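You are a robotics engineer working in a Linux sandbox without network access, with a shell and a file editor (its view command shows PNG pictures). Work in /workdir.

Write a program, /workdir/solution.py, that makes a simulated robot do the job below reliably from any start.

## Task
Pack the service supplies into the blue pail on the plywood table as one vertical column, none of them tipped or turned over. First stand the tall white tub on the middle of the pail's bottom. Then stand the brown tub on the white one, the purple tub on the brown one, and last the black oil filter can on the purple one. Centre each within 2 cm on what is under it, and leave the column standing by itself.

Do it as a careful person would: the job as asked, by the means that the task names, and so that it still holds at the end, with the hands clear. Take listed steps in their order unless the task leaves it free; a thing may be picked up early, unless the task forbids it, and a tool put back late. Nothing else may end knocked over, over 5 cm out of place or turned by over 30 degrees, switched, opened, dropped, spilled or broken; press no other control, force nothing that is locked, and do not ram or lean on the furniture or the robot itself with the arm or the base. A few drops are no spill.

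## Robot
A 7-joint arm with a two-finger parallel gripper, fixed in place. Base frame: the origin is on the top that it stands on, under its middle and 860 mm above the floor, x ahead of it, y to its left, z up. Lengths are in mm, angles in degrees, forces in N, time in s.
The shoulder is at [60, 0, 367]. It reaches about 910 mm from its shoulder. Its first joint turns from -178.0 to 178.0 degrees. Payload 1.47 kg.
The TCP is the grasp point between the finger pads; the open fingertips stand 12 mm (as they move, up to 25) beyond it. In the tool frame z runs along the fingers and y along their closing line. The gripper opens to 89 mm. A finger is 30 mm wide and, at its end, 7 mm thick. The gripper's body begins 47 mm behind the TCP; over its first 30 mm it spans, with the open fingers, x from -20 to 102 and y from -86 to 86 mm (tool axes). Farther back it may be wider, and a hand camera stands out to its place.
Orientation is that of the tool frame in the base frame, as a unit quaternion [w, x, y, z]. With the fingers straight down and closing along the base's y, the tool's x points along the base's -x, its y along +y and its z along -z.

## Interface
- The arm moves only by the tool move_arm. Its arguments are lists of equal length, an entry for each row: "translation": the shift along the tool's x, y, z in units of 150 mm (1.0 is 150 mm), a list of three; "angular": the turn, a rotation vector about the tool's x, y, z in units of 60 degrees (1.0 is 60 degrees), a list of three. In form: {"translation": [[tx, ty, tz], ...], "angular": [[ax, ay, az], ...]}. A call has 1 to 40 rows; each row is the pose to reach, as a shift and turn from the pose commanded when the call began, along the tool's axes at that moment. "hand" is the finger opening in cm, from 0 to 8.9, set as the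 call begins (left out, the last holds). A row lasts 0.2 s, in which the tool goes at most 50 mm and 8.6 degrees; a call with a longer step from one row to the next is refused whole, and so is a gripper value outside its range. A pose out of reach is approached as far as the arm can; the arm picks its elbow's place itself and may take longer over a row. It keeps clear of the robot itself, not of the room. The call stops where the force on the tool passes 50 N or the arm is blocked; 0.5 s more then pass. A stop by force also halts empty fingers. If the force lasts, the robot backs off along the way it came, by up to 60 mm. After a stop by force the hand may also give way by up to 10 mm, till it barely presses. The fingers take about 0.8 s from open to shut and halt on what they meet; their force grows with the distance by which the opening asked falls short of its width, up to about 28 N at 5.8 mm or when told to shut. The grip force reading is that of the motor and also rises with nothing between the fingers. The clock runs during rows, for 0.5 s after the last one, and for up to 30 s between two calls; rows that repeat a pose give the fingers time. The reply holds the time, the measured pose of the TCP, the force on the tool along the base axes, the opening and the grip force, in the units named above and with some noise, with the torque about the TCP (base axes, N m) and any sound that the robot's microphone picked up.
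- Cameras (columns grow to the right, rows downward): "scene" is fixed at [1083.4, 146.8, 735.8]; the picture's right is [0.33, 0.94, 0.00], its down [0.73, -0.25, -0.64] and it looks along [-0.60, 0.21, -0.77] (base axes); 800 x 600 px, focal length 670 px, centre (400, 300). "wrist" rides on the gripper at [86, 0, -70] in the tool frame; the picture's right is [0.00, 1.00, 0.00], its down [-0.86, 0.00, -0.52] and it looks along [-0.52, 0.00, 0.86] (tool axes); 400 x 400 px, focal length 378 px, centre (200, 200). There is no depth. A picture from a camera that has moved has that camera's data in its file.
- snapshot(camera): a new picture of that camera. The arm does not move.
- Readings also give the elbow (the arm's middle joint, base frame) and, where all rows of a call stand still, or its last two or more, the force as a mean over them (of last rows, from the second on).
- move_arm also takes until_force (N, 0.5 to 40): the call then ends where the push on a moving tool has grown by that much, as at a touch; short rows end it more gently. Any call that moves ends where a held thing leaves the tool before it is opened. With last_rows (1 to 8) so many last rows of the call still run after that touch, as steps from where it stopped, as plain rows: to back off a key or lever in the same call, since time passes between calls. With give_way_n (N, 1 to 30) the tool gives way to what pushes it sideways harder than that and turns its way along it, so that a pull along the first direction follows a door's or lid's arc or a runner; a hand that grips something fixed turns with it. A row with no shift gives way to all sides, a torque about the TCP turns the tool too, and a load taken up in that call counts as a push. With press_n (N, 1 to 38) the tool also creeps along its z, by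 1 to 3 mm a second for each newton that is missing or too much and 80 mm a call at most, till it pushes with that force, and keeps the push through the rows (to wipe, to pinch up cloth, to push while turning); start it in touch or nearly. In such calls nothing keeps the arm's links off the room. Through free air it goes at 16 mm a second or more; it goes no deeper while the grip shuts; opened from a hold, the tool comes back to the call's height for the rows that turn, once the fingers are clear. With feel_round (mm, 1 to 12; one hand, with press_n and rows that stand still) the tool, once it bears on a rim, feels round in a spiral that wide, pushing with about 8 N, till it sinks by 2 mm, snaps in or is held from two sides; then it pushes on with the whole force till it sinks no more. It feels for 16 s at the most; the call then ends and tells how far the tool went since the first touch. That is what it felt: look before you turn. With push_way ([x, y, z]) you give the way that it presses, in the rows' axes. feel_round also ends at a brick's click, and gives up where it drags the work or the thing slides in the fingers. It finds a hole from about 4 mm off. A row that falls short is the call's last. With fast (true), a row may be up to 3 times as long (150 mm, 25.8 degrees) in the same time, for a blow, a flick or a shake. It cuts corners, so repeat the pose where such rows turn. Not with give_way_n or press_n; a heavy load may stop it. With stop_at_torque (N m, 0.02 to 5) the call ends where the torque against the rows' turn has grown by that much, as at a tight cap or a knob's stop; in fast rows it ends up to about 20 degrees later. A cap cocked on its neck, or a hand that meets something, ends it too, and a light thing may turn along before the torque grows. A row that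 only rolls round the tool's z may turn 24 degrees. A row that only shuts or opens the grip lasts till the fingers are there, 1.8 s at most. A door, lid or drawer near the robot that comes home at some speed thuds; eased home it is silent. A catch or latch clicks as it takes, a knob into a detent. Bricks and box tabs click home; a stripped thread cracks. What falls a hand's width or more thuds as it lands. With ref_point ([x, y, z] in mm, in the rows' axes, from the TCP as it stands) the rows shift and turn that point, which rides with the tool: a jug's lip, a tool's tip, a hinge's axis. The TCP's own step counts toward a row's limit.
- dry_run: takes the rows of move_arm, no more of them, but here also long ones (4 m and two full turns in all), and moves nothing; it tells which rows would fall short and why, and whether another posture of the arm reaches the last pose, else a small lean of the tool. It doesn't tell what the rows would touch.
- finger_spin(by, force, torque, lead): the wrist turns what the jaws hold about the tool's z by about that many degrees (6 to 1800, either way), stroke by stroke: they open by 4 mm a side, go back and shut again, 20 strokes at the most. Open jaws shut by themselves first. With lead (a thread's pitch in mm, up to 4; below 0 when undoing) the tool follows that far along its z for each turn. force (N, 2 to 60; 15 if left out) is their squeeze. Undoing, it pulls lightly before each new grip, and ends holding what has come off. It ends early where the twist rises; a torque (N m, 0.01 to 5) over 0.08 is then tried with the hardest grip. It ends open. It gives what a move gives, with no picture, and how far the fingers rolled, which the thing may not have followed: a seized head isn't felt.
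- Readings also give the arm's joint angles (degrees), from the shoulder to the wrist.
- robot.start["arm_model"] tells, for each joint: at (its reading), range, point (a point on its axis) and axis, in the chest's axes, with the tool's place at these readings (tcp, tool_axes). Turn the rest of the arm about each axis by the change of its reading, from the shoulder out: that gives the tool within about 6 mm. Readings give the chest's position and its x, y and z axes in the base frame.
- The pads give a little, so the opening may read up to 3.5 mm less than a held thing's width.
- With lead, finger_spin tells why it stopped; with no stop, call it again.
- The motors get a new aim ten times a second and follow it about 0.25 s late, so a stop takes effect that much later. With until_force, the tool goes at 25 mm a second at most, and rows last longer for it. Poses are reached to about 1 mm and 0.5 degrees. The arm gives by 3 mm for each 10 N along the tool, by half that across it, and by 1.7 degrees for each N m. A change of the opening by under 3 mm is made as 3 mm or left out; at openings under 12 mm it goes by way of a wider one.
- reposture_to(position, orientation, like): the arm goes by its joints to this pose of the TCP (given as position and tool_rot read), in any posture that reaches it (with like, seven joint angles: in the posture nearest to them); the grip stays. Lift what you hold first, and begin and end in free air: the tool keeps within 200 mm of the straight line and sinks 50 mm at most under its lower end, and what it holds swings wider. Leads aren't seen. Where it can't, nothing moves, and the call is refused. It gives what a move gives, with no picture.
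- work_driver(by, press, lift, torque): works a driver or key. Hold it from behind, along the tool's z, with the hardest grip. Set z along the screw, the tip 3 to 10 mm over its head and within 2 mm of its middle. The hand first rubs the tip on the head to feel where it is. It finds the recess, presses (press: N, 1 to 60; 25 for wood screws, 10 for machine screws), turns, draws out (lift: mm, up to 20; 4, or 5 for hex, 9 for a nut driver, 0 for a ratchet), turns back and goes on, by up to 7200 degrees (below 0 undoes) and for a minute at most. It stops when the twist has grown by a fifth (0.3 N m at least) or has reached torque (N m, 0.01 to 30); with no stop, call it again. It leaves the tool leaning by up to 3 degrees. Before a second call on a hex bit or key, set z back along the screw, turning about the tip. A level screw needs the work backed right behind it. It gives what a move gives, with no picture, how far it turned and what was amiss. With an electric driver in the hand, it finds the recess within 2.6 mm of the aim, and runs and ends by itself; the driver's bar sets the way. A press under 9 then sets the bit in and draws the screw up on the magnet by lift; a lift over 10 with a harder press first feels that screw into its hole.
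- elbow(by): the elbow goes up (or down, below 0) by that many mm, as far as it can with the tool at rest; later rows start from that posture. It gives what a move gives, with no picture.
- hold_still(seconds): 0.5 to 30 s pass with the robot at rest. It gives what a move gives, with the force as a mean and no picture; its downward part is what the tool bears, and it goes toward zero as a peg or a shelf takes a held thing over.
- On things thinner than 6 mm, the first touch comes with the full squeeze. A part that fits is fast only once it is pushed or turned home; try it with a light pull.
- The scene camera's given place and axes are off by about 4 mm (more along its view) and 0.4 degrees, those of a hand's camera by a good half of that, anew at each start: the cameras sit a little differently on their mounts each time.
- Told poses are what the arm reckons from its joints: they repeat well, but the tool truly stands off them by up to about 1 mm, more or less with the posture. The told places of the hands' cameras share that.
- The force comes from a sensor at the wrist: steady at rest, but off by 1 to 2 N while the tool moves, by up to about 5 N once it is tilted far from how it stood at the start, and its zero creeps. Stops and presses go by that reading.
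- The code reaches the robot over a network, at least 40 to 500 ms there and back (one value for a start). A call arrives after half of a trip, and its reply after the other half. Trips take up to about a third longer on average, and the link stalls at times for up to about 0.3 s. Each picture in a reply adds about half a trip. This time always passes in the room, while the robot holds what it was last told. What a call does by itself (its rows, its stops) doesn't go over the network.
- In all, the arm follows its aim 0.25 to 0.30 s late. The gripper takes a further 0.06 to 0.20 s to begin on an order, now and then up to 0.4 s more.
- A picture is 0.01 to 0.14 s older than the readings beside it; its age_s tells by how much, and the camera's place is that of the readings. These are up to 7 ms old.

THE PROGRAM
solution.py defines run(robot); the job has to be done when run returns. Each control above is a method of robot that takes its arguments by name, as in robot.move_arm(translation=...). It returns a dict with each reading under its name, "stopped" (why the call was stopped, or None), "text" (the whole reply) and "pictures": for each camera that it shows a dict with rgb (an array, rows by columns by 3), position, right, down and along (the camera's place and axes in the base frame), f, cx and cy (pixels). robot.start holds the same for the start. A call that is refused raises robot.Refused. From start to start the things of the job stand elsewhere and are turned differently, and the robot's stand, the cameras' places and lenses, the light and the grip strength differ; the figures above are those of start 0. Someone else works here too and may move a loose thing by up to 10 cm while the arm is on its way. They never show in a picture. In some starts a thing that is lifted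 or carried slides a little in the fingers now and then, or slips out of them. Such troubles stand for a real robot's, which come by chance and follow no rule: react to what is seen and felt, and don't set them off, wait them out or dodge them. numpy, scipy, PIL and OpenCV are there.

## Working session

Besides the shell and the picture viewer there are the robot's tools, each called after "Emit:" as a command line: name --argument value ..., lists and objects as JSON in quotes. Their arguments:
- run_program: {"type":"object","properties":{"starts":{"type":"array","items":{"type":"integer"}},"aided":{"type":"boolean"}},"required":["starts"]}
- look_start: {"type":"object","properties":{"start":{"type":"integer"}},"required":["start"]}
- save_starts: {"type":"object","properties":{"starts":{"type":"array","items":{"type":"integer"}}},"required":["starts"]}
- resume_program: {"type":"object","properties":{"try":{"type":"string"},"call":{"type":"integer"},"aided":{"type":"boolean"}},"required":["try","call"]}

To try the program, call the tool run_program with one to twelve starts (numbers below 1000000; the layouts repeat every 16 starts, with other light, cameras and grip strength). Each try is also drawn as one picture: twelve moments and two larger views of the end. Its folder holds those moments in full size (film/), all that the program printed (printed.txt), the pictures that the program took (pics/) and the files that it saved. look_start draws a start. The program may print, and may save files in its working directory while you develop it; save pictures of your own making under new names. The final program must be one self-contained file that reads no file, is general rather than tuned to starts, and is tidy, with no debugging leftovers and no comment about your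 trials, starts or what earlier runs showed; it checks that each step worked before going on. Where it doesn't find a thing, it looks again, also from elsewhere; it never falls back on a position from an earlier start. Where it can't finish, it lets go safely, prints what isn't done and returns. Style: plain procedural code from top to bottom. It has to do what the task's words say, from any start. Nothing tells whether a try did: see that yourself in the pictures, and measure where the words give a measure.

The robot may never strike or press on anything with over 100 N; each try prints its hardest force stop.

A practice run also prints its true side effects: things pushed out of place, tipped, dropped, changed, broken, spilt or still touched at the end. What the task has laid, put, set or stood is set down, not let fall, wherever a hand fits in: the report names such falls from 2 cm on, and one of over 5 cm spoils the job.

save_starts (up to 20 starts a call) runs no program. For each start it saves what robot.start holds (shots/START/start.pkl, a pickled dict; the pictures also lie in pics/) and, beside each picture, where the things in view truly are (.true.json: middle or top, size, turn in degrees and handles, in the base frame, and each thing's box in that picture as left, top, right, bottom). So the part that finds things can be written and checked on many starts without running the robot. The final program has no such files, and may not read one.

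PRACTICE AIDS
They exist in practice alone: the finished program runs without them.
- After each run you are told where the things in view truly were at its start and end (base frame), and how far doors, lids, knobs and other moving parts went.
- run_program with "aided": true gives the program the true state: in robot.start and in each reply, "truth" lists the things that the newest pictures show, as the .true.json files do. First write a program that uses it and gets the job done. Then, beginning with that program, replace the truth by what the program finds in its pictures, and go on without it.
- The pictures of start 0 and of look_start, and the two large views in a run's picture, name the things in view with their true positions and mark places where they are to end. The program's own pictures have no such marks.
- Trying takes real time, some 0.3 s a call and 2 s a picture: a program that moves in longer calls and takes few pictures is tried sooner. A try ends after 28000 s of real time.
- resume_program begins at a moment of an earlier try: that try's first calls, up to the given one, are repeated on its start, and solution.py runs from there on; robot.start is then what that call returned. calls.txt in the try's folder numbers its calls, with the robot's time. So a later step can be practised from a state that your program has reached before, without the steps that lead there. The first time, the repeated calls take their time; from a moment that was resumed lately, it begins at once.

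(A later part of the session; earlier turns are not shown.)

View /tmp/g.png

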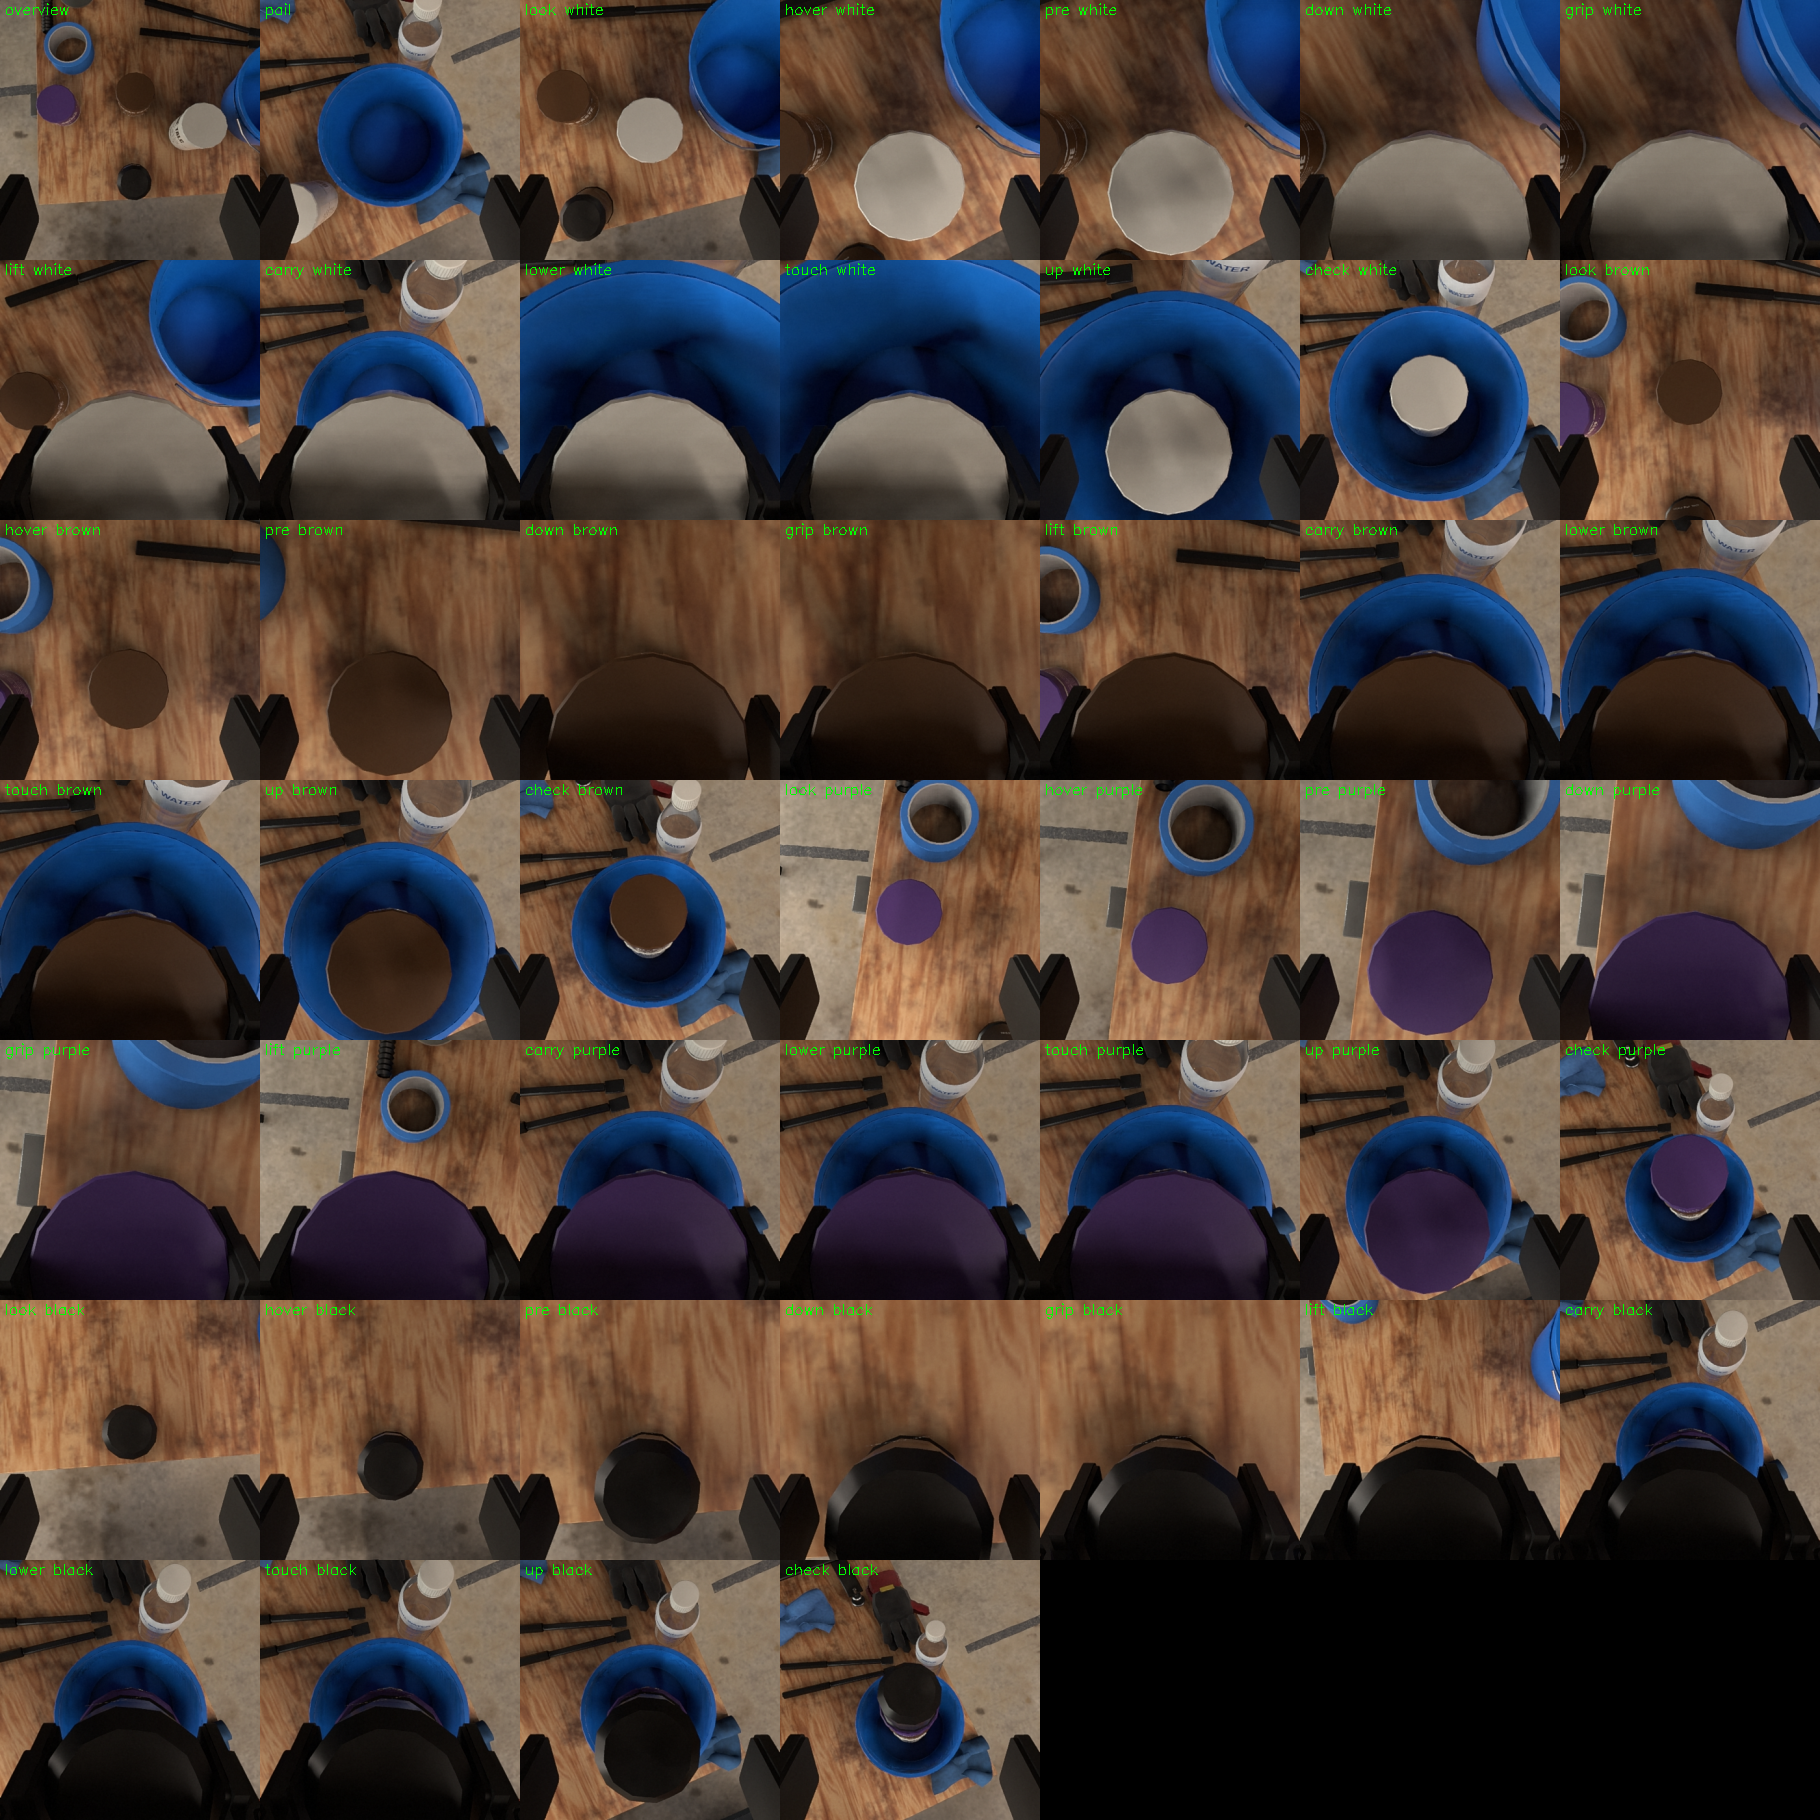

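View /workdir/runs/003_start0/film.png

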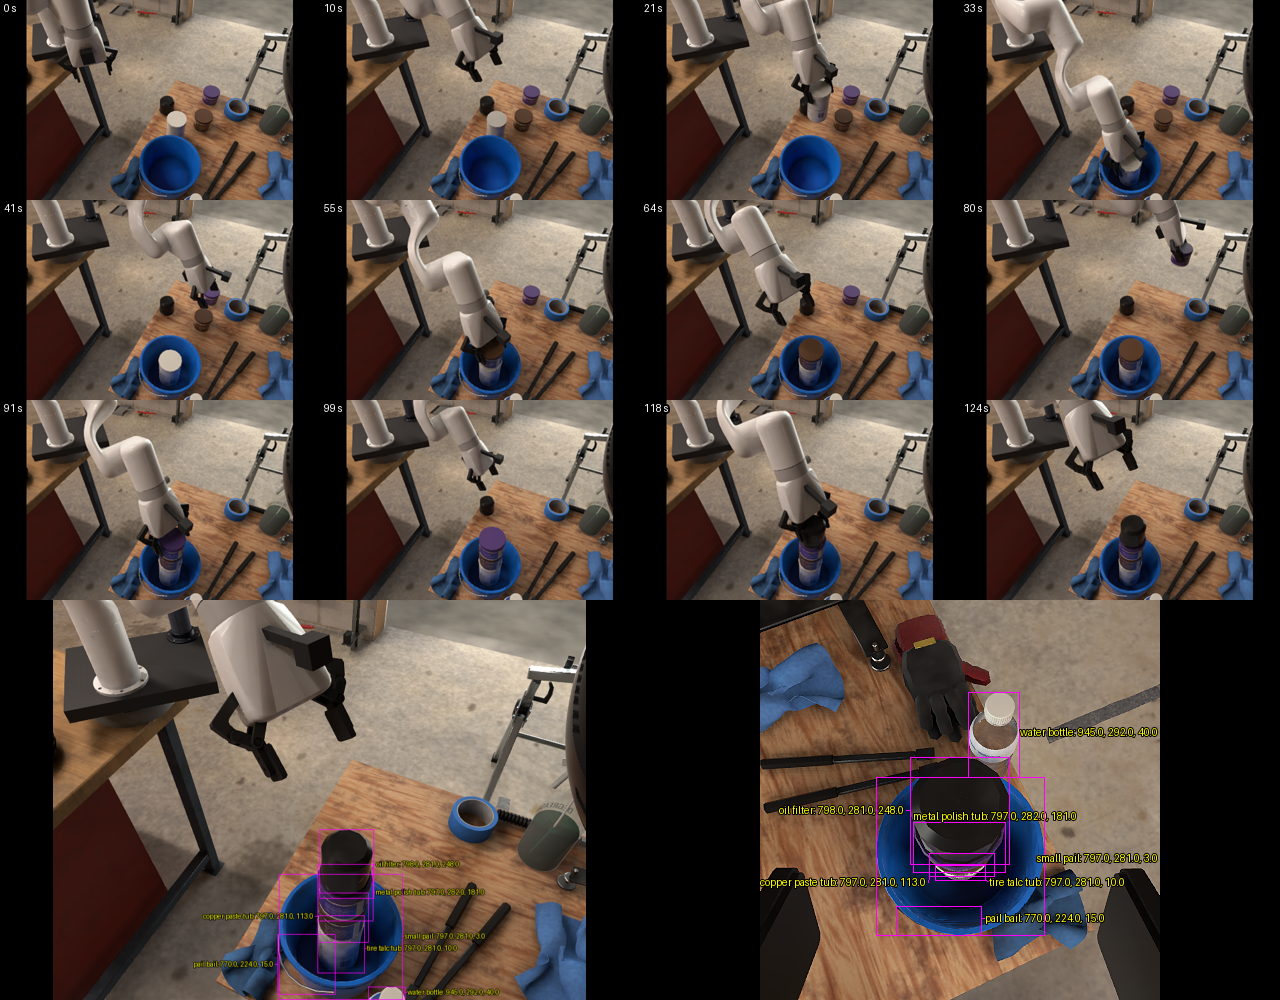

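Emit:
run_program --starts '[1,2,3,4,5,6,7,8,9,10,11,12]' --aided true

```text
start 1: the program ran to its end; ended at 149 s after 122 calls; force stops 0; side effects: none; picture: runs/004_start1/film.png
truly, at the start (base frame, mm): tire talc tub middle [581.0, 334.0, 7.0], turned -89.0 degrees; blue pail top [797.0, 281.0, -56.0], turned -135.0 degrees; copper paste tub middle [674.0, 420.0, -23.0], turned -39.0 degrees; metal polish tub middle [535.0, 559.0, -28.0], turned 100.0 degrees; oil filter middle [426.0, 454.0, -24.0], turned -41.0 degrees
truly, at the end (base frame, mm): tire talc tub middle [797.0, 281.0, 10.0], turned -101.0 degrees; copper paste tub middle [798.0, 281.0, 113.0], turned -43.0 degrees; metal polish tub middle [797.0, 281.0, 181.0], turned 71.0 degrees; oil filter middle [798.0, 281.0, 248.0], turned -72.0 degrees; pail bail middle [770.0, 224.0, 15.0], turned to -0.0 degrees (shut 0.0, open 236.0); small pail middle [797.0, 281.0, 3.0], turned -135.0 degrees; water bottle middle [945.0, 292.0, 40.0], turned -115.0 degrees
truly, parts that move: degreaser spray bottle trigger turns from 0 (shut) to 24 (open) degrees: -0 at the start, -0 to -0 on the way, -0 at the end; pail bail turns from 0 (shut) to 236 (open) degrees: -0 at the start, -0 to -0 on the way, -0 at the end
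      moved purple [798. 281. 195.] [797.0, 280.0, 182.0] 0
107.4 open None [0.42, 0.21, 0.03] 88.3 0.0 [-0.08, 0.09, -0.01]
108.7 up err [ 0.2 -0.3 -0.5] 0.4 st 602 None [0.6, 0.5, -0.1] 88.3 0.0 [24.5, 50.8, -5.8, 66.1, 7.7, 33.6, -4.3] []
110.8 check err [-0.1 -0.2 -0.2] 0.2 st 501 None [0.7, 0.6, -0.2] 88.3 0.0 [25.6, 27.2, -4.5, 102.0, 8.8, 6.0, -7.0] []
115.2 over black err [-0.6  0.5 -0.1] 0.2 st 345 None [0.6, 0.3, 0.2] 88.3 0.0 [41.2, -5.3, 10.3, 139.4, 3.1, 9.5, -2.4] []
117.2 look black err [1.2 0.5 0.5] 0.2 st 328 None [0.7, 0.2, 0.0] 88.3 0.1 [55.7, 18.8, -6.5, 142.6, -8.3, -17.5, 7.9] []
plan black (20.0, np.float64(238.76253157375578), 30, 0)
119.1 hover err [-0.2  0.1 -0.4] 0.2 st 399 None [0.5, 0.5, 0.2] 88.3 0.2 [50.9, 30.3, -1.5, 127.4, -9.9, -7.8, 9.1] []
121.0 pre err [-0.4 -0.9  0.3] 0.2 st 421 None [0.4, 0.3, 0.0] 88.3 0.0 [53.0, 45.2, -3.7, 122.4, -8.4, -17.9, 8.9] []
122.6 pre2 err [0.3 0.6 0.1] 0.3 st 421 None [0.5, 0.6, 0.1] 88.3 0.0 [52.5, 45.4, -3.3, 122.1, -8.9, -17.6, 8.7] []
125.6 down err [-0.2 -0.5 -0.4] 0.3 st 444 None [0.2, 0.6, -0.1] 88.3 0.1 [53.1, 55.3, -3.8, 116.9, -7.8, -22.3, 8.4] []
127.9 close None [0.43, 0.34, 0.06] 66.3 28.1 [-0.06, 0.08, -0.01]
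131.3 lift err [-0.3  0.2 -0.2] 0.1 st 405 None [0.3, 0.6, -2.4] 66.3 27.5 [38.8, 9.1, 12.1, 126.1, -5.9, 15.0, 4.4] []
      moved black [427. 454. -24.] [426.0, 454.0, 273.0] 0
133.4 held None [0.38, 0.34, -2.29] 66.3 27.3 [-0.04, 0.07, -0.01]
137.3 carry err [ 0.2  0.8 -0.3] 0.3 st 607 None [0.3, 0.4, -1.8] 66.3 27.9 [20.6, 48.5, 0.6, 64.3, -0.8, 37.1, 0.2] []
      moved black [426. 454. 273.] [798.0, 281.0, 273.0] 0
138.9 lower err [ 0.2  0.2 -0.2] 0.3 st 605 None [0.6, 0.1, -1.9] 66.3 27.5 [20.8, 49.0, 0.3, 65.1, -0.9, 36.0, 0.8] []
      moved black [798. 281. 273.] [798.0, 281.0, 264.0] 0
141.8 touch err [0.4 0.3 8. ] 0.3 st 603 stopped in row 9: the force on the tool changed by as much as was asked; the commanded pose now lies on the row's line, as far along as the tool got [0.2, 0.1, -1.8] 66.3 27.7 [20.2, 49.8, 0.9, 66.3, -0.6, 33.8, 0.0] []
143.2 rest None [0.36, 0.08, -2.03] 66.3 28.0 [-0.06, 0.11, 0.01]
      moved black [798. 281. 264.] [798.0, 281.0, 249.0] 0
145.3 open None [0.3, 0.15, -0.39] 88.3 0.1 [-0.07, 0.09, -0.02]
146.6 up err [-0.2  0.  -0.1] 0.4 st 612 None [-0.5, 0.8, 0.0] 88.3 0.0 [20.6, 47.2, 0.6, 61.5, -0.9, 41.5, 0.7] []
148.6 check err [-0.4 -1.   0. ] 0.1 st 517 None [0.6, 0.4, -0.4] 88.3 0.1 [19.6, 21.8, 1.3, 97.7, -0.6, 15.5, 0.2] []

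start 2: the program ran to its end; ended at 155 s after 139 calls; force stops 0; side effects: none; picture: runs/004_start2/film.png
truly, at the start (base frame, mm): tire talc tub middle [622.0, 331.0, 7.0], turned -144.0 degrees; blue pail top [797.0, 281.0, -56.0], turned -135.0 degrees; copper paste tub middle [650.0, 453.0, -23.0], turned 131.0 degrees; metal polish tub middle [414.0, 486.0, -28.0], turned 76.0 degrees; oil filter middle [537.0, 429.0, -24.0], turned -56.0 degrees
truly, at the end (base frame, mm): tire talc tub middle [798.0, 281.0, 10.0], turned -150.0 degrees; copper paste tub middle [798.0, 282.0, 113.0], turned 123.0 degrees; metal polish tub middle [797.0, 281.0, 181.0], turned 36.0 degrees; oil filter middle [797.0, 281.0, 248.0], turned -83.0 degrees; pail bail middle [770.0, 224.0, 15.0], turned to -0.0 degrees (shut 0.0, open 236.0); small pail middle [797.0, 281.0, 3.0], turned -135.0 degrees; water bottle middle [945.0, 292.0, 40.0], turned -115.0 degrees
truly, parts that move: degreaser spray bottle trigger turns from 0 (shut) to 24 (open) degrees: -0 at the start, -0 to -0 on the way, -0 at the end; pail bail turns from 0 (shut) to 236 (open) degrees: -0 at the start, -0 to -0 on the way, -0 at the end
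open None [0.17, 0.32, 0.42] 88.4 0.1 [-0.03, 0.08, -0.01]
119.0 up err [ 0.2 -0.3  0. ] 0.4 st 602 None [0.4, 0.2, 0.6] 88.4 0.1 [23.9, 50.4, -4.9, 67.1, 6.6, 32.4, -3.8] []
      moved purple [797. 282. 183.] [797.0, 281.0, 181.0] 0
121.0 check err [-0.7  0.8 -0.1] 0.2 st 501 None [0.2, 0.4, 0.4] 88.4 0.1 [25.2, 27.2, -4.1, 102.1, 7.4, 5.8, -5.7] []
124.2 over black err [ 0.7 -0.6  1. ] 0.2 st 401 None [0.3, -0.1, 0.2] 88.4 0.1 [39.8, 5.1, 2.1, 127.2, -0.7, 11.6, 0.5] []
126.1 look black err [-0.2 -0.5 -0.3] 0.1 st 386 None [0.4, -0.1, 0.3] 88.4 0.0 [42.4, 25.5, -1.1, 130.4, -3.1, -11.9, 2.9] []
plan black (20.0, np.float64(134.16860440775844), 30, 0)
127.7 hover err [-0.4  0.4  0.1] 0.1 st 456 None [0.2, -0.3, 0.2] 88.4 0.0 [41.2, 37.3, 0.4, 113.8, -3.3, -1.0, 2.8] []
129.5 pre err [-0.2  0.5 -0.4] 0.1 st 476 None [0.4, 0.2, 0.3] 88.4 0.0 [41.9, 50.8, -0.4, 108.7, -3.1, -9.4, 3.0] []
130.8 pre2 err [ 0.4 -0.2 -0.3] 0.1 st 476 None [0.3, 0.0, 0.3] 88.4 0.0 [41.7, 50.8, -0.3, 108.7, -3.2, -9.4, 2.9] []
133.7 down err [-0.2 -0.3  0.4] 0.1 st 496 None [0.3, 0.0, 0.4] 88.4 0.1 [42.0, 59.8, -0.6, 103.5, -2.9, -13.2, 2.9] []
136.4 close None [0.31, -0.06, 0.55] 65.5 28.3 [0.01, 0.09, 0.02]
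139.6 lift err [-1.1 -0.6 -0.7] 0.1 st 462 None [0.2, 0.0, -1.7] 64.7 25.7 [42.4, 18.5, -0.4, 112.9, 0.4, 18.6, -0.2] []
      moved black [537. 429. -24.] [536.0, 428.0, 272.0] 1
141.4 held None [0.21, -0.05, -1.7] 64.7 25.4 [0.01, 0.06, 0.01]
144.4 carry err [ 0.  -0.1  0.4] 0.3 st 607 None [0.2, 0.1, -1.8] 64.7 25.9 [23.9, 48.3, -4.9, 64.8, 5.6, 36.9, -2.9] []
      moved black [536. 428. 272.] [797.0, 281.0, 273.0] 1
145.8 lower err [ 0.2 -0.2  0.9] 0.4 st 605 None [0.3, 0.3, -1.1] 64.7 25.2 [24.1, 48.9, -5.2, 65.2, 5.5, 35.9, -2.3] []
      moved black [797. 281. 273.] [797.0, 280.0, 262.0] 1
148.7 touch err [ 0.4  0.3 10.3] 0.1 st 603 stopped in row 10: the force on the tool changed by as much as was asked; the commanded pose now lies on the row's line, as far along as the tool got [-0.3, 0.1, 0.3] 64.4 24.0 [23.9, 49.8, -4.7, 66.0, 5.6, 34.3, -2.9] []
150.0 rest None [-0.04, 0.17, 0.29] 64.4 24.2 [-0.07, 0.01, 0.0]
      moved black [797. 280. 262.] [797.0, 281.0, 249.0] 0
151.9 open None [0.06, 0.17, 0.45] 88.7 0.0 [-0.04, 0.07, -0.01]
153.0 up err [-0.4 -0.1  0. ] 0.2 st 612 None [0.2, 0.2, 0.1] 88.7 0.1 [23.8, 47.2, -5.0, 61.6, 5.0, 41.6, -2.4] []
154.8 check err [-0.2  0.5 -0.3] 0.1 st 517 None [0.1, 0.3, 0.3] 88.7 0.1 [25.3, 22.0, -4.8, 97.6, 5.2, 15.5, -3.6] []

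start 3: the program ran to its end; ended at 120 s after 122 calls; force stops 0; side effects: none; picture: runs/004_start3/film.png
truly, at the start (base frame, mm): tire talc tub middle [555.0, 373.0, 7.0], turned -96.0 degrees; blue pail top [797.0, 281.0, -56.0], turned -135.0 degrees; copper paste tub middle [707.0, 443.0, -23.0], turned 29.0 degrees; metal polish tub middle [573.0, 535.0, -28.0], turned 37.0 degrees; oil filter middle [502.0, 472.0, -24.0], turned -42.0 degrees
truly, at the end (base frame, mm): tire talc tub middle [797.0, 281.0, 10.0], turned -113.0 degrees; copper paste tub middle [798.0, 281.0, 113.0], turned 36.0 degrees; metal polish tub middle [796.0, 281.0, 181.0], turned 12.0 degrees; oil filter middle [798.0, 283.0, 248.0], turned -69.0 degrees; pail bail middle [770.0, 224.0, 15.0], turned to -0.0 degrees (shut 0.0, open 236.0); small pail middle [797.0, 281.0, 3.0], turned -135.0 degrees; water bottle middle [945.0, 292.0, 40.0], turned -115.0 degrees
truly, parts that move: degreaser spray bottle trigger turns from 0 (shut) to 24 (open) degrees: -0 at the start, -0 to -0 on the way, -0 at the end; pail bail turns from 0 (shut) to 236 (open) degrees: -0 at the start, -0 to -0 on the way, -0 at the end
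      moved purple [796. 281. 197.] [796.0, 281.0, 181.0] 0
 87.2 open None [0.16, 0.03, 0.47] 88.3 0.1 [0.03, 0.12, 0.06]
 88.3 up err [0.  0.1 0.3] 0.2 st 620 None [0.2, 0.1, 0.1] 88.3 0.0 [25.4, 54.5, -8.3, 57.2, 9.2, 43.7, -4.3] []
 89.7 check err [ 0.   0.1 -0.1] 0.4 st 501 None [0.3, -0.2, 0.4] 88.3 0.0 [27.8, 27.4, -6.7, 101.8, 11.2, 6.2, -8.2] []
 92.9 over black err [-0.5  0.4  1.2] 0.4 st 406 None [0.4, 0.2, 0.4] 88.3 0.1 [46.6, 6.0, 0.3, 125.6, -0.2, 12.7, 0.0] []
 94.7 look black err [0.4 0.6 0.1] 0.2 st 391 None [-0.3, 0.3, 0.3] 88.3 0.0 [46.1, 26.2, 0.7, 129.1, -0.3, -11.3, -0.1] []
plan black (20.0, np.float64(178.30633388977202), 30, 0)
 96.0 hover err [ 0.4 -0.4 -0.3] 0.3 st 461 None [0.1, 0.2, 0.2] 88.3 0.1 [46.4, 38.0, 0.4, 112.7, -0.1, -0.8, 0.0] []
 97.6 pre err [ 0.5 -0.1  0.8] 0.3 st 481 None [0.3, -0.1, 0.5] 88.3 0.0 [47.4, 51.2, -0.6, 107.6, 0.1, -8.9, 0.3] []
 98.7 pre2 err [-0.4  0.6 -0.6] 0.2 st 481 None [0.1, 0.1, 0.2] 88.3 0.0 [46.7, 51.4, 0.2, 107.4, -0.1, -8.8, 0.1] []
101.4 down err [-0.2 -1.3  0. ] 0.2 st 501 None [0.3, -0.1, 0.3] 88.3 0.1 [46.5, 60.3, 0.3, 102.3, -0.2, -12.6, 0.0] []
103.1 close None [0.36, -0.15, 0.62] 66.4 27.8 [0.0, 0.13, 0.05]
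105.9 lift err [ 0.3  1.3 -0.4] 0.2 st 467 None [0.1, 0.0, -1.7] 66.4 27.7 [49.8, 19.8, -2.9, 110.8, 1.9, 19.6, -1.2] []
      moved black [503. 472. -24.] [503.0, 474.0, 273.0] 0
107.3 held None [0.18, -0.01, -1.81] 66.4 27.3 [0.01, 0.09, 0.04]
110.5 carry err [ 0.8  0.7 -0.5] 0.4 st 607 None [0.1, 0.0, -1.6] 66.4 27.7 [25.4, 48.9, -7.4, 64.0, 8.9, 37.5, -4.7] []
      moved black [503. 474. 273.] [798.0, 282.0, 273.0] 0
111.5 lower err [-0.2 -0.8 -0.3] 0.4 st 605 None [0.2, -0.3, -1.6] 66.4 27.6 [25.9, 49.1, -8.0, 65.4, 8.5, 36.0, -4.1] []
      moved black [798. 282. 273.] [797.0, 281.0, 263.0] 1
114.1 touch err [-0.3  0.7  8.5] 0.2 st 603 stopped in row 10: the force on the tool changed by as much as was asked; the commanded pose now lies on the row's line, as far along as the tool got [0.3, -0.3, -0.8] 66.4 28.1 [25.8, 50.0, -7.6, 66.1, 8.6, 34.4, -4.2] []
115.3 rest None [0.28, -0.23, -1.19] 66.4 27.5 [0.0, 0.16, 0.05]
      moved black [797. 281. 263.] [798.0, 283.0, 249.0] 0
116.9 open None [0.23, -0.17, 0.04] 88.3 0.1 [0.04, 0.11, 0.06]
117.9 up err [-0.4 -0.6 -0.5] 0.4 st 612 None [0.4, -0.2, -0.2] 88.3 0.0 [25.3, 47.3, -7.7, 61.7, 8.1, 41.6, -3.7] []
119.3 check err [-0.1  0.6  0.8] 0.3 st 517 None [0.3, 0.0, 0.5] 88.3 0.1 [28.1, 22.2, -7.9, 97.2, 7.8, 15.9, -5.8] []

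start 4: the program ran to its end; ended at 148 s after 139 calls; force stops 0; side effects: none; picture: runs/004_start4/film.png
truly, at the start (base frame, mm): tire talc tub middle [636.0, 361.0, 7.0], turned -37.0 degrees; copper paste tub middle [726.0, 443.0, -23.0], turned -172.0 degrees; metal polish tub middle [559.0, 536.0, -28.0], turned -28.0 degrees; oil filter middle [445.0, 432.0, -24.0], turned 49.0 degrees
truly, at the end (base frame, mm): tire talc tub middle [798.0, 282.0, 10.0], turned -48.0 degrees; copper paste tub middle [797.0, 282.0, 113.0], turned -168.0 degrees; metal polish tub middle [797.0, 283.0, 181.0], turned -51.0 degrees; oil filter middle [798.0, 281.0, 248.0], turned 23.0 degrees; pail bail middle [769.0, 224.0, 15.0], turned to -0.0 degrees (shut 0.0, open 236.0); small pail middle [797.0, 281.0, 3.0], turned -135.0 degrees; water bottle middle [945.0, 292.0, 40.0], turned -115.0 degrees
truly, parts that move: degreaser spray bottle trigger turns from 0 (shut) to 24 (open) degrees: -0 at the start, -0 to -0 on the way, -0 at the end; pail bail turns from 0 (shut) to 236 (open) degrees: -0 at the start, -0 to -0 on the way, -0 at the end
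0
112.0 open None [-0.43, 0.07, 0.15] 89.0 0.0 [-0.01, -0.06, -0.02]
113.2 up err [ 0.1 -0.3  0.1] 0.4 st 602 None [-0.1, 0.0, 0.2] 89.0 0.1 [19.3, 50.6, 2.4, 66.3, -2.6, 33.3, 1.3] []
114.8 check err [-0.5  0.8 -0.4] 0.2 st 501 None [-0.6, 0.3, 0.0] 89.0 0.0 [19.4, 27.2, 1.4, 102.0, -3.7, 6.0, 3.0] []
118.4 over black err [ 0.7  0.1 -0.7] 0.5 st 341 None [-0.7, 0.6, -0.4] 89.0 0.1 [27.7, -6.2, 21.3, 140.3, 7.4, 9.1, -5.1] []
120.3 look black err [ 0.2 -0.5 -0. ] 0.4 st 324 None [-0.7, 0.4, -0.3] 89.0 0.0 [61.0, 19.0, -18.8, 142.3, -26.5, -18.2, 24.6] []
plan black (20.0, np.float64(216.88334774519632), 30, 0)
121.9 hover err [ 0.2 -0.3  0.1] 0.3 st 394 None [-0.7, 0.2, -0.1] 89.0 0.1 [47.2, 30.1, -4.1, 126.9, -30.5, -8.1, 27.4] []
123.5 pre err [0.3 0.2 0.5] 0.3 st 417 None [-0.8, 0.2, -0.2] 89.0 0.1 [55.0, 45.6, -11.9, 121.8, -25.6, -18.6, 27.2] []
124.7 pre2 err [-0.2 -0.2 -0.8] 0.4 st 417 None [-0.7, 0.1, -0.2] 89.0 0.0 [54.2, 45.9, -11.5, 121.8, -26.1, -19.4, 26.9] []
127.6 down err [0.1 0.  0.1] 0.1 st 440 None [-0.7, 0.3, -0.5] 89.0 0.0 [56.0, 55.8, -12.7, 116.7, -22.2, -23.9, 26.4] []
129.6 close None [-0.63, 0.25, -0.11] 66.6 28.2 [0.02, -0.08, -0.05]
132.7 lift err [-0.5 -0.2  0.1] 0.1 st 401 None [-0.4, 0.5, -2.2] 66.6 27.3 [23.7, 8.9, 24.2, 127.0, -11.2, 15.3, 8.5] []
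      moved black [445. 432. -24.] [445.0, 433.0, 271.0] 1
134.2 held None [-0.39, 0.42, -2.33] 66.6 27.0 [-0.03, -0.08, -0.04]
137.7 carry err [ 0.1  0.1 -0.6] 0.2 st 607 None [-0.4, -0.1, -1.6] 66.6 26.8 [13.9, 49.0, 11.4, 64.2, -12.3, 37.7, 5.8] []
      moved black [445. 433. 271.] [798.0, 282.0, 270.0] 1
138.9 lower err [ 0.6  0.  -0.1] 0.1 st 605 None [-0.2, -0.5, -2.0] 66.6 27.5 [14.1, 49.6, 11.0, 64.6, -12.5, 36.7, 6.3] []
      moved black [798. 282. 270.] [798.0, 282.0, 261.0] 1
141.6 touch err [-0.1  0.3 10.4] 0.3 st 603 stopped in row 9: the force on the tool changed by as much as was asked; the commanded pose now lies on the row's line, as far along as the tool got [-0.3, -0.2, -1.0] 66.6 27.2 [14.2, 50.2, 10.6, 65.7, -12.6, 35.0, 6.8] []
143.0 rest None [-0.46, -0.11, -1.46] 66.6 27.0 [0.06, -0.05, -0.02]
      moved black [798. 282. 261.] [798.0, 281.0, 249.0] 1
144.8 open None [-0.52, -0.02, -0.09] 88.3 0.2 [0.02, -0.07, -0.01]
145.9 up err [-1.   0.8 -0.8] 0.3 st 612 None [-0.3, -0.2, -0.7] 88.3 0.0 [14.3, 47.5, 11.3, 61.9, -11.9, 41.4, 5.5] []
147.5 check err [ 0.4 -0.3  0.2] 0.3 st 517 None [-0.5, 0.2, -0.1] 88.3 0.1 [9.5, 22.5, 12.3, 97.2, -11.6, 15.9, 8.0] []

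start 5: the program ran to its end; ended at 180 s after 122 calls; force stops 0; side effects: none; picture: runs/004_start5/film.png
truly, at the start (base frame, mm): tire talc tub middle [645.0, 334.0, 7.0], turned 39.0 degrees; blue pail top [832.0, 316.0, -56.0], turned -135.0 degrees; copper paste tub middle [704.0, 484.0, -23.0], turned -150.0 degrees; metal polish tub middle [567.0, 593.0, -28.0], turned -62.0 degrees; oil filter middle [559.0, 432.0, -24.0], turned 11.0 degrees
truly, at the end (base frame, mm): tire talc tub middle [833.0, 316.0, 10.0], turned 32.0 degrees; copper paste tub middle [832.0, 316.0, 113.0], turned -165.0 degrees; metal polish tub middle [834.0, 316.0, 181.0], turned -89.0 degrees; oil filter middle [834.0, 317.0, 248.0], turned -8.0 degrees; pail bail middle [805.0, 259.0, 15.0], turned to -0.0 degrees (shut 0.0, open 236.0); small pail middle [832.0, 316.0, 3.0], turned -135.0 degrees; water bottle middle [981.0, 328.0, 40.0], turned -115.0 degrees
truly, parts that move: degreaser spray bottle trigger turns from 0 (shut) to 24 (open) degrees: -0 at the start, -0 to -0 on the way, -0 at the end; pail bail turns from 0 (shut) to 236 (open) degrees: -0 at the start, -0 to -0 on the way, -0 at the end
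ved purple [833. 316. 196.] [834.0, 316.0, 181.0] 0
131.0 open None [-0.27, 0.07, 0.37] 88.8 0.0 [-0.01, 0.02, -0.05]
132.6 up err [-0.7  0.   0.6] 0.2 st 618 None [-0.3, 0.0, 0.4] 88.8 0.0 [22.6, 58.1, -0.4, 59.0, 0.2, 23.0, 0.3] []
135.2 check err [-0.4  0.3 -1. ] 0.3 st 546 None [0.0, 0.4, -0.1] 88.8 0.0 [22.1, 35.6, 0.3, 88.8, 0.1, 10.6, -0.5] []
139.6 over black err [0.3 0.2 0.1] 0.2 st 418 None [-0.1, -0.3, 0.7] 88.8 0.1 [34.0, 8.5, 6.8, 122.9, -3.6, 12.7, 2.9] []
141.8 look black err [ 0.8  0.5 -0.2] 0.4 st 404 None [-0.1, 0.3, 0.3] 88.8 0.0 [41.8, 28.0, -2.6, 126.1, -8.8, -10.5, 8.3] []
plan black (19.7, np.float64(144.18558339934685), 40, 0)
144.1 hover err [-0.6 -0.1 -0.8] 0.6 st 453 None [-0.1, -0.3, 0.4] 88.8 0.1 [41.5, 41.4, -2.3, 114.3, -8.4, -15.5, 8.0] []
146.6 pre err [0.  0.4 0.3] 0.6 st 480 None [0.0, 0.3, 0.3] 88.8 0.0 [43.3, 56.0, -4.0, 107.8, -5.7, -24.4, 7.7] []
148.7 pre2 err [1.1 0.1 0.8] 0.3 st 480 None [-0.3, 0.2, 0.5] 88.8 0.1 [43.4, 55.8, -4.2, 107.6, -5.7, -23.6, 7.7] []
152.0 down err [-0.4 -0.1 -0.1] 0.2 st 504 None [-0.3, 0.3, 0.1] 88.8 0.0 [43.0, 65.3, -3.7, 101.3, -5.3, -26.7, 7.3] []
154.7 close None [-0.42, 0.25, 0.65] 66.8 24.2 [-0.09, 0.07, -0.07]
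158.6 lift err [1.1 1.1 0.4] 0.1 st 447 None [-0.2, 0.4, -1.8] 66.8 23.4 [36.6, 21.0, 3.7, 115.8, -7.0, 3.3, 5.5] []
      moved black [560. 432. -24.] [562.0, 433.0, 273.0] 0
161.6 held None [-0.27, 0.19, -1.86] 66.8 23.9 [-0.01, 0.03, -0.06]
164.9 carry err [ 0.3  0.6 -1. ] 0.6 st 620 None [-0.1, 0.3, -1.5] 66.8 23.9 [20.9, 56.1, 2.3, 56.9, -2.2, 27.2, 0.4] []
      moved black [562. 433. 273.] [834.0, 317.0, 272.0] 0
167.0 lower err [ 0.1  0.4 -0.4] 0.5 st 619 None [-0.2, 0.0, -1.6] 66.8 23.8 [21.4, 56.9, 1.5, 56.7, -2.5, 27.0, 1.3] []
      moved black [834. 317. 272.] [834.0, 317.0, 263.0] 0
170.6 touch err [0.7 0.1 8.4] 0.2 st 618 stopped in row 10: the force on the tool changed by as much as was asked; the commanded pose now lies on the row's line, as far along as the tool got [-0.5, -0.2, -0.6] 66.8 24.0 [21.4, 57.6, 1.5, 58.3, -2.5, 24.0, 1.4] []
172.2 rest None [-0.4, 0.09, -1.31] 66.8 23.6 [-0.05, 0.08, -0.06]
      moved black [834. 317. 263.] [834.0, 317.0, 249.0] 0
174.9 open None [-0.36, 0.14, 0.07] 88.8 0.0 [-0.03, 0.06, -0.05]
176.3 up err [-0.3 -0.4 -0.8] 0.1 st 623 None [-0.5, -0.1, 0.2] 88.8 0.1 [21.2, 54.2, 1.9, 55.4, -2.3, 30.5, 1.1] []
178.8 check err [-1.   0.7  0.5] 0.3 st 561 None [0.1, 0.5, 0.0] 88.8 0.1 [20.9, 31.0, 1.7, 83.7, -2.5, 20.3, 2.0] []

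start 6: the program ran to its end; ended at 145 s after 122 calls; force stops 0; side effects: none; picture: runs/004_start6/film.png
truly, at the start (base frame, mm): tire talc tub middle [575.0, 346.0, 7.0], turned -29.0 degrees; blue pail top [797.0, 281.0, -56.0], turned -135.0 degrees; copper paste tub middle [718.0, 436.0, -23.0], turned -41.0 degrees; metal polish tub middle [611.0, 518.0, -28.0], turned -73.0 degrees; oil filter middle [430.0, 530.0, -24.0], turned 82.0 degrees
truly, at the end (base frame, mm): tire talc tub middle [798.0, 281.0, 10.0], turned -42.0 degrees; copper paste tub middle [797.0, 280.0, 113.0], turned -29.0 degrees; metal polish tub middle [798.0, 281.0, 181.0], turned -95.0 degrees; oil filter middle [798.0, 281.0, 248.0], turned 47.0 degrees; pail bail middle [770.0, 224.0, 15.0], turned to -0.0 degrees (shut 0.0, open 236.0); small pail middle [797.0, 281.0, 3.0], turned -135.0 degrees; water bottle middle [945.0, 292.0, 40.0], turned -115.0 degrees
truly, parts that move: degreaser spray bottle trigger turns from 0 (shut) to 24 (open) degrees: -0 at the start, -0 to -0 on the way, -0 at the end; pail bail turns from 0 (shut) to 236 (open) degrees: -0 at the start, -0 to -0 on the way, -0 at the end
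rple [798. 281. 197.] [798.0, 281.0, 182.0] 0
104.2 open None [0.32, 1.02, -0.74] 88.7 0.1 [-0.13, -0.03, -0.05]
105.3 up err [-0.1 -0.7 -0.2] 0.2 st 602 None [0.2, 0.9, -0.9] 88.7 0.0 [22.5, 50.5, -2.5, 66.8, 2.8, 32.8, -1.2] []
107.2 check err [-0.7 -0.   0.2] 0.3 st 501 None [0.1, 1.6, -1.2] 88.7 0.0 [22.5, 27.0, -1.5, 102.4, 3.4, 5.4, -2.9] []
111.6 over black err [-0.4 -0.2  0.3] 0.5 st 405 None [1.2, 0.8, -0.2] 88.7 0.2 [41.9, 6.0, 13.1, 126.3, -2.8, 11.7, 1.8] []
113.5 look black err [ 0.8 -1.   0.6] 0.3 st 391 None [1.0, 0.7, -0.1] 88.7 0.0 [56.8, 26.1, -4.6, 129.0, -14.2, -11.4, 13.3] []
plan black (20.0, np.float64(264.3230681930714), 30, 0)
115.3 hover err [ 0.1  0.1 -0.3] 0.4 st 461 None [0.8, 0.5, -0.2] 88.7 0.0 [51.4, 38.0, 2.1, 112.1, -14.0, 0.4, 11.6] []
117.1 pre err [0.4 0.5 0.5] 0.2 st 481 None [0.8, 0.7, -0.3] 88.7 0.0 [54.6, 51.4, -1.8, 107.2, -13.4, -9.0, 12.5] []
118.6 pre2 err [ 0.2  0.  -0.4] 0.1 st 481 None [0.9, 0.8, -0.2] 88.7 0.0 [54.6, 51.5, -1.9, 107.2, -13.4, -9.1, 12.5] []
121.5 down err [-0.2 -0.1 -0.3] 0.1 st 501 None [0.8, 0.7, 0.0] 88.7 0.0 [55.6, 60.5, -3.0, 101.9, -12.3, -12.9, 12.5] []
123.5 close None [0.6, 0.7, 0.19] 66.4 28.0 [-0.12, 0.09, 0.01]
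126.8 lift err [-0.1  0.2 -0.2] 0.1 st 467 None [1.0, 0.7, -2.3] 66.4 27.8 [44.9, 19.9, 10.5, 111.0, -8.7, 19.7, 6.2] []
      moved black [430. 530. -24.] [430.0, 531.0, 273.0] 0
128.7 held None [0.96, 0.64, -2.38] 66.4 27.4 [-0.08, 0.08, 0.02]
132.8 carry err [ 0.7  0.  -0.2] 0.3 st 607 None [0.4, 1.6, -2.1] 66.4 28.2 [20.6, 48.7, 0.4, 63.8, -0.7, 37.8, 0.4] []
      moved black [430. 531. 273.] [798.0, 281.0, 274.0] 0
134.2 lower err [-0.8 -0.1  0.2] 0.2 st 605 None [0.1, 1.0, -2.5] 66.4 27.0 [20.4, 48.6, 0.7, 65.9, -0.5, 35.4, 0.2] []
      moved black [798. 281. 274.] [797.0, 281.0, 264.0] 0
137.4 touch err [0.2 0.1 8.2] 0.3 st 603 stopped in row 11: the force on the tool changed by as much as was asked; the commanded pose now lies on the row's line, as far along as the tool got [0.2, 1.0, -1.5] 66.4 27.6 [20.4, 49.8, 0.6, 66.3, -0.5, 33.8, 0.2] []
138.8 rest None [0.1, 1.08, -2.22] 66.4 27.6 [-0.15, -0.05, -0.05]
      moved black [797. 281. 264.] [798.0, 281.0, 249.0] 0
140.9 open None [0.27, 1.16, -1.1] 88.4 0.1 [-0.16, -0.06, -0.07]
142.0 up err [-0.8 -0.2 -1. ] 0.4 st 612 None [0.7, 1.1, -0.9] 88.4 0.0 [20.5, 47.2, 0.7, 61.5, -0.6, 41.7, 0.3] []
143.9 check err [-0.4 -0.2  0.6] 0.2 st 517 None [0.5, 1.6, -1.0] 88.4 0.1 [19.9, 21.9, 1.1, 97.6, -0.5, 15.5, 0.3] []

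start 7: the program ran to its end; ended at 127 s after 122 calls; force stops 0; side effects: none; picture: runs/004_start7/film.png
truly, at the start (base frame, mm): tire talc tub middle [556.0, 334.0, 7.0], turned 51.0 degrees; blue pail top [797.0, 281.0, -56.0], turned -135.0 degrees; copper paste tub middle [608.0, 481.0, -23.0], turned -80.0 degrees; metal polish tub middle [530.0, 588.0, -28.0], turned -60.0 degrees; oil filter middle [423.0, 502.0, -24.0], turned 72.0 degrees; pail bail middle [770.0, 224.0, 15.0], turned to -0.0 degrees (shut 0.0, open 236.0)
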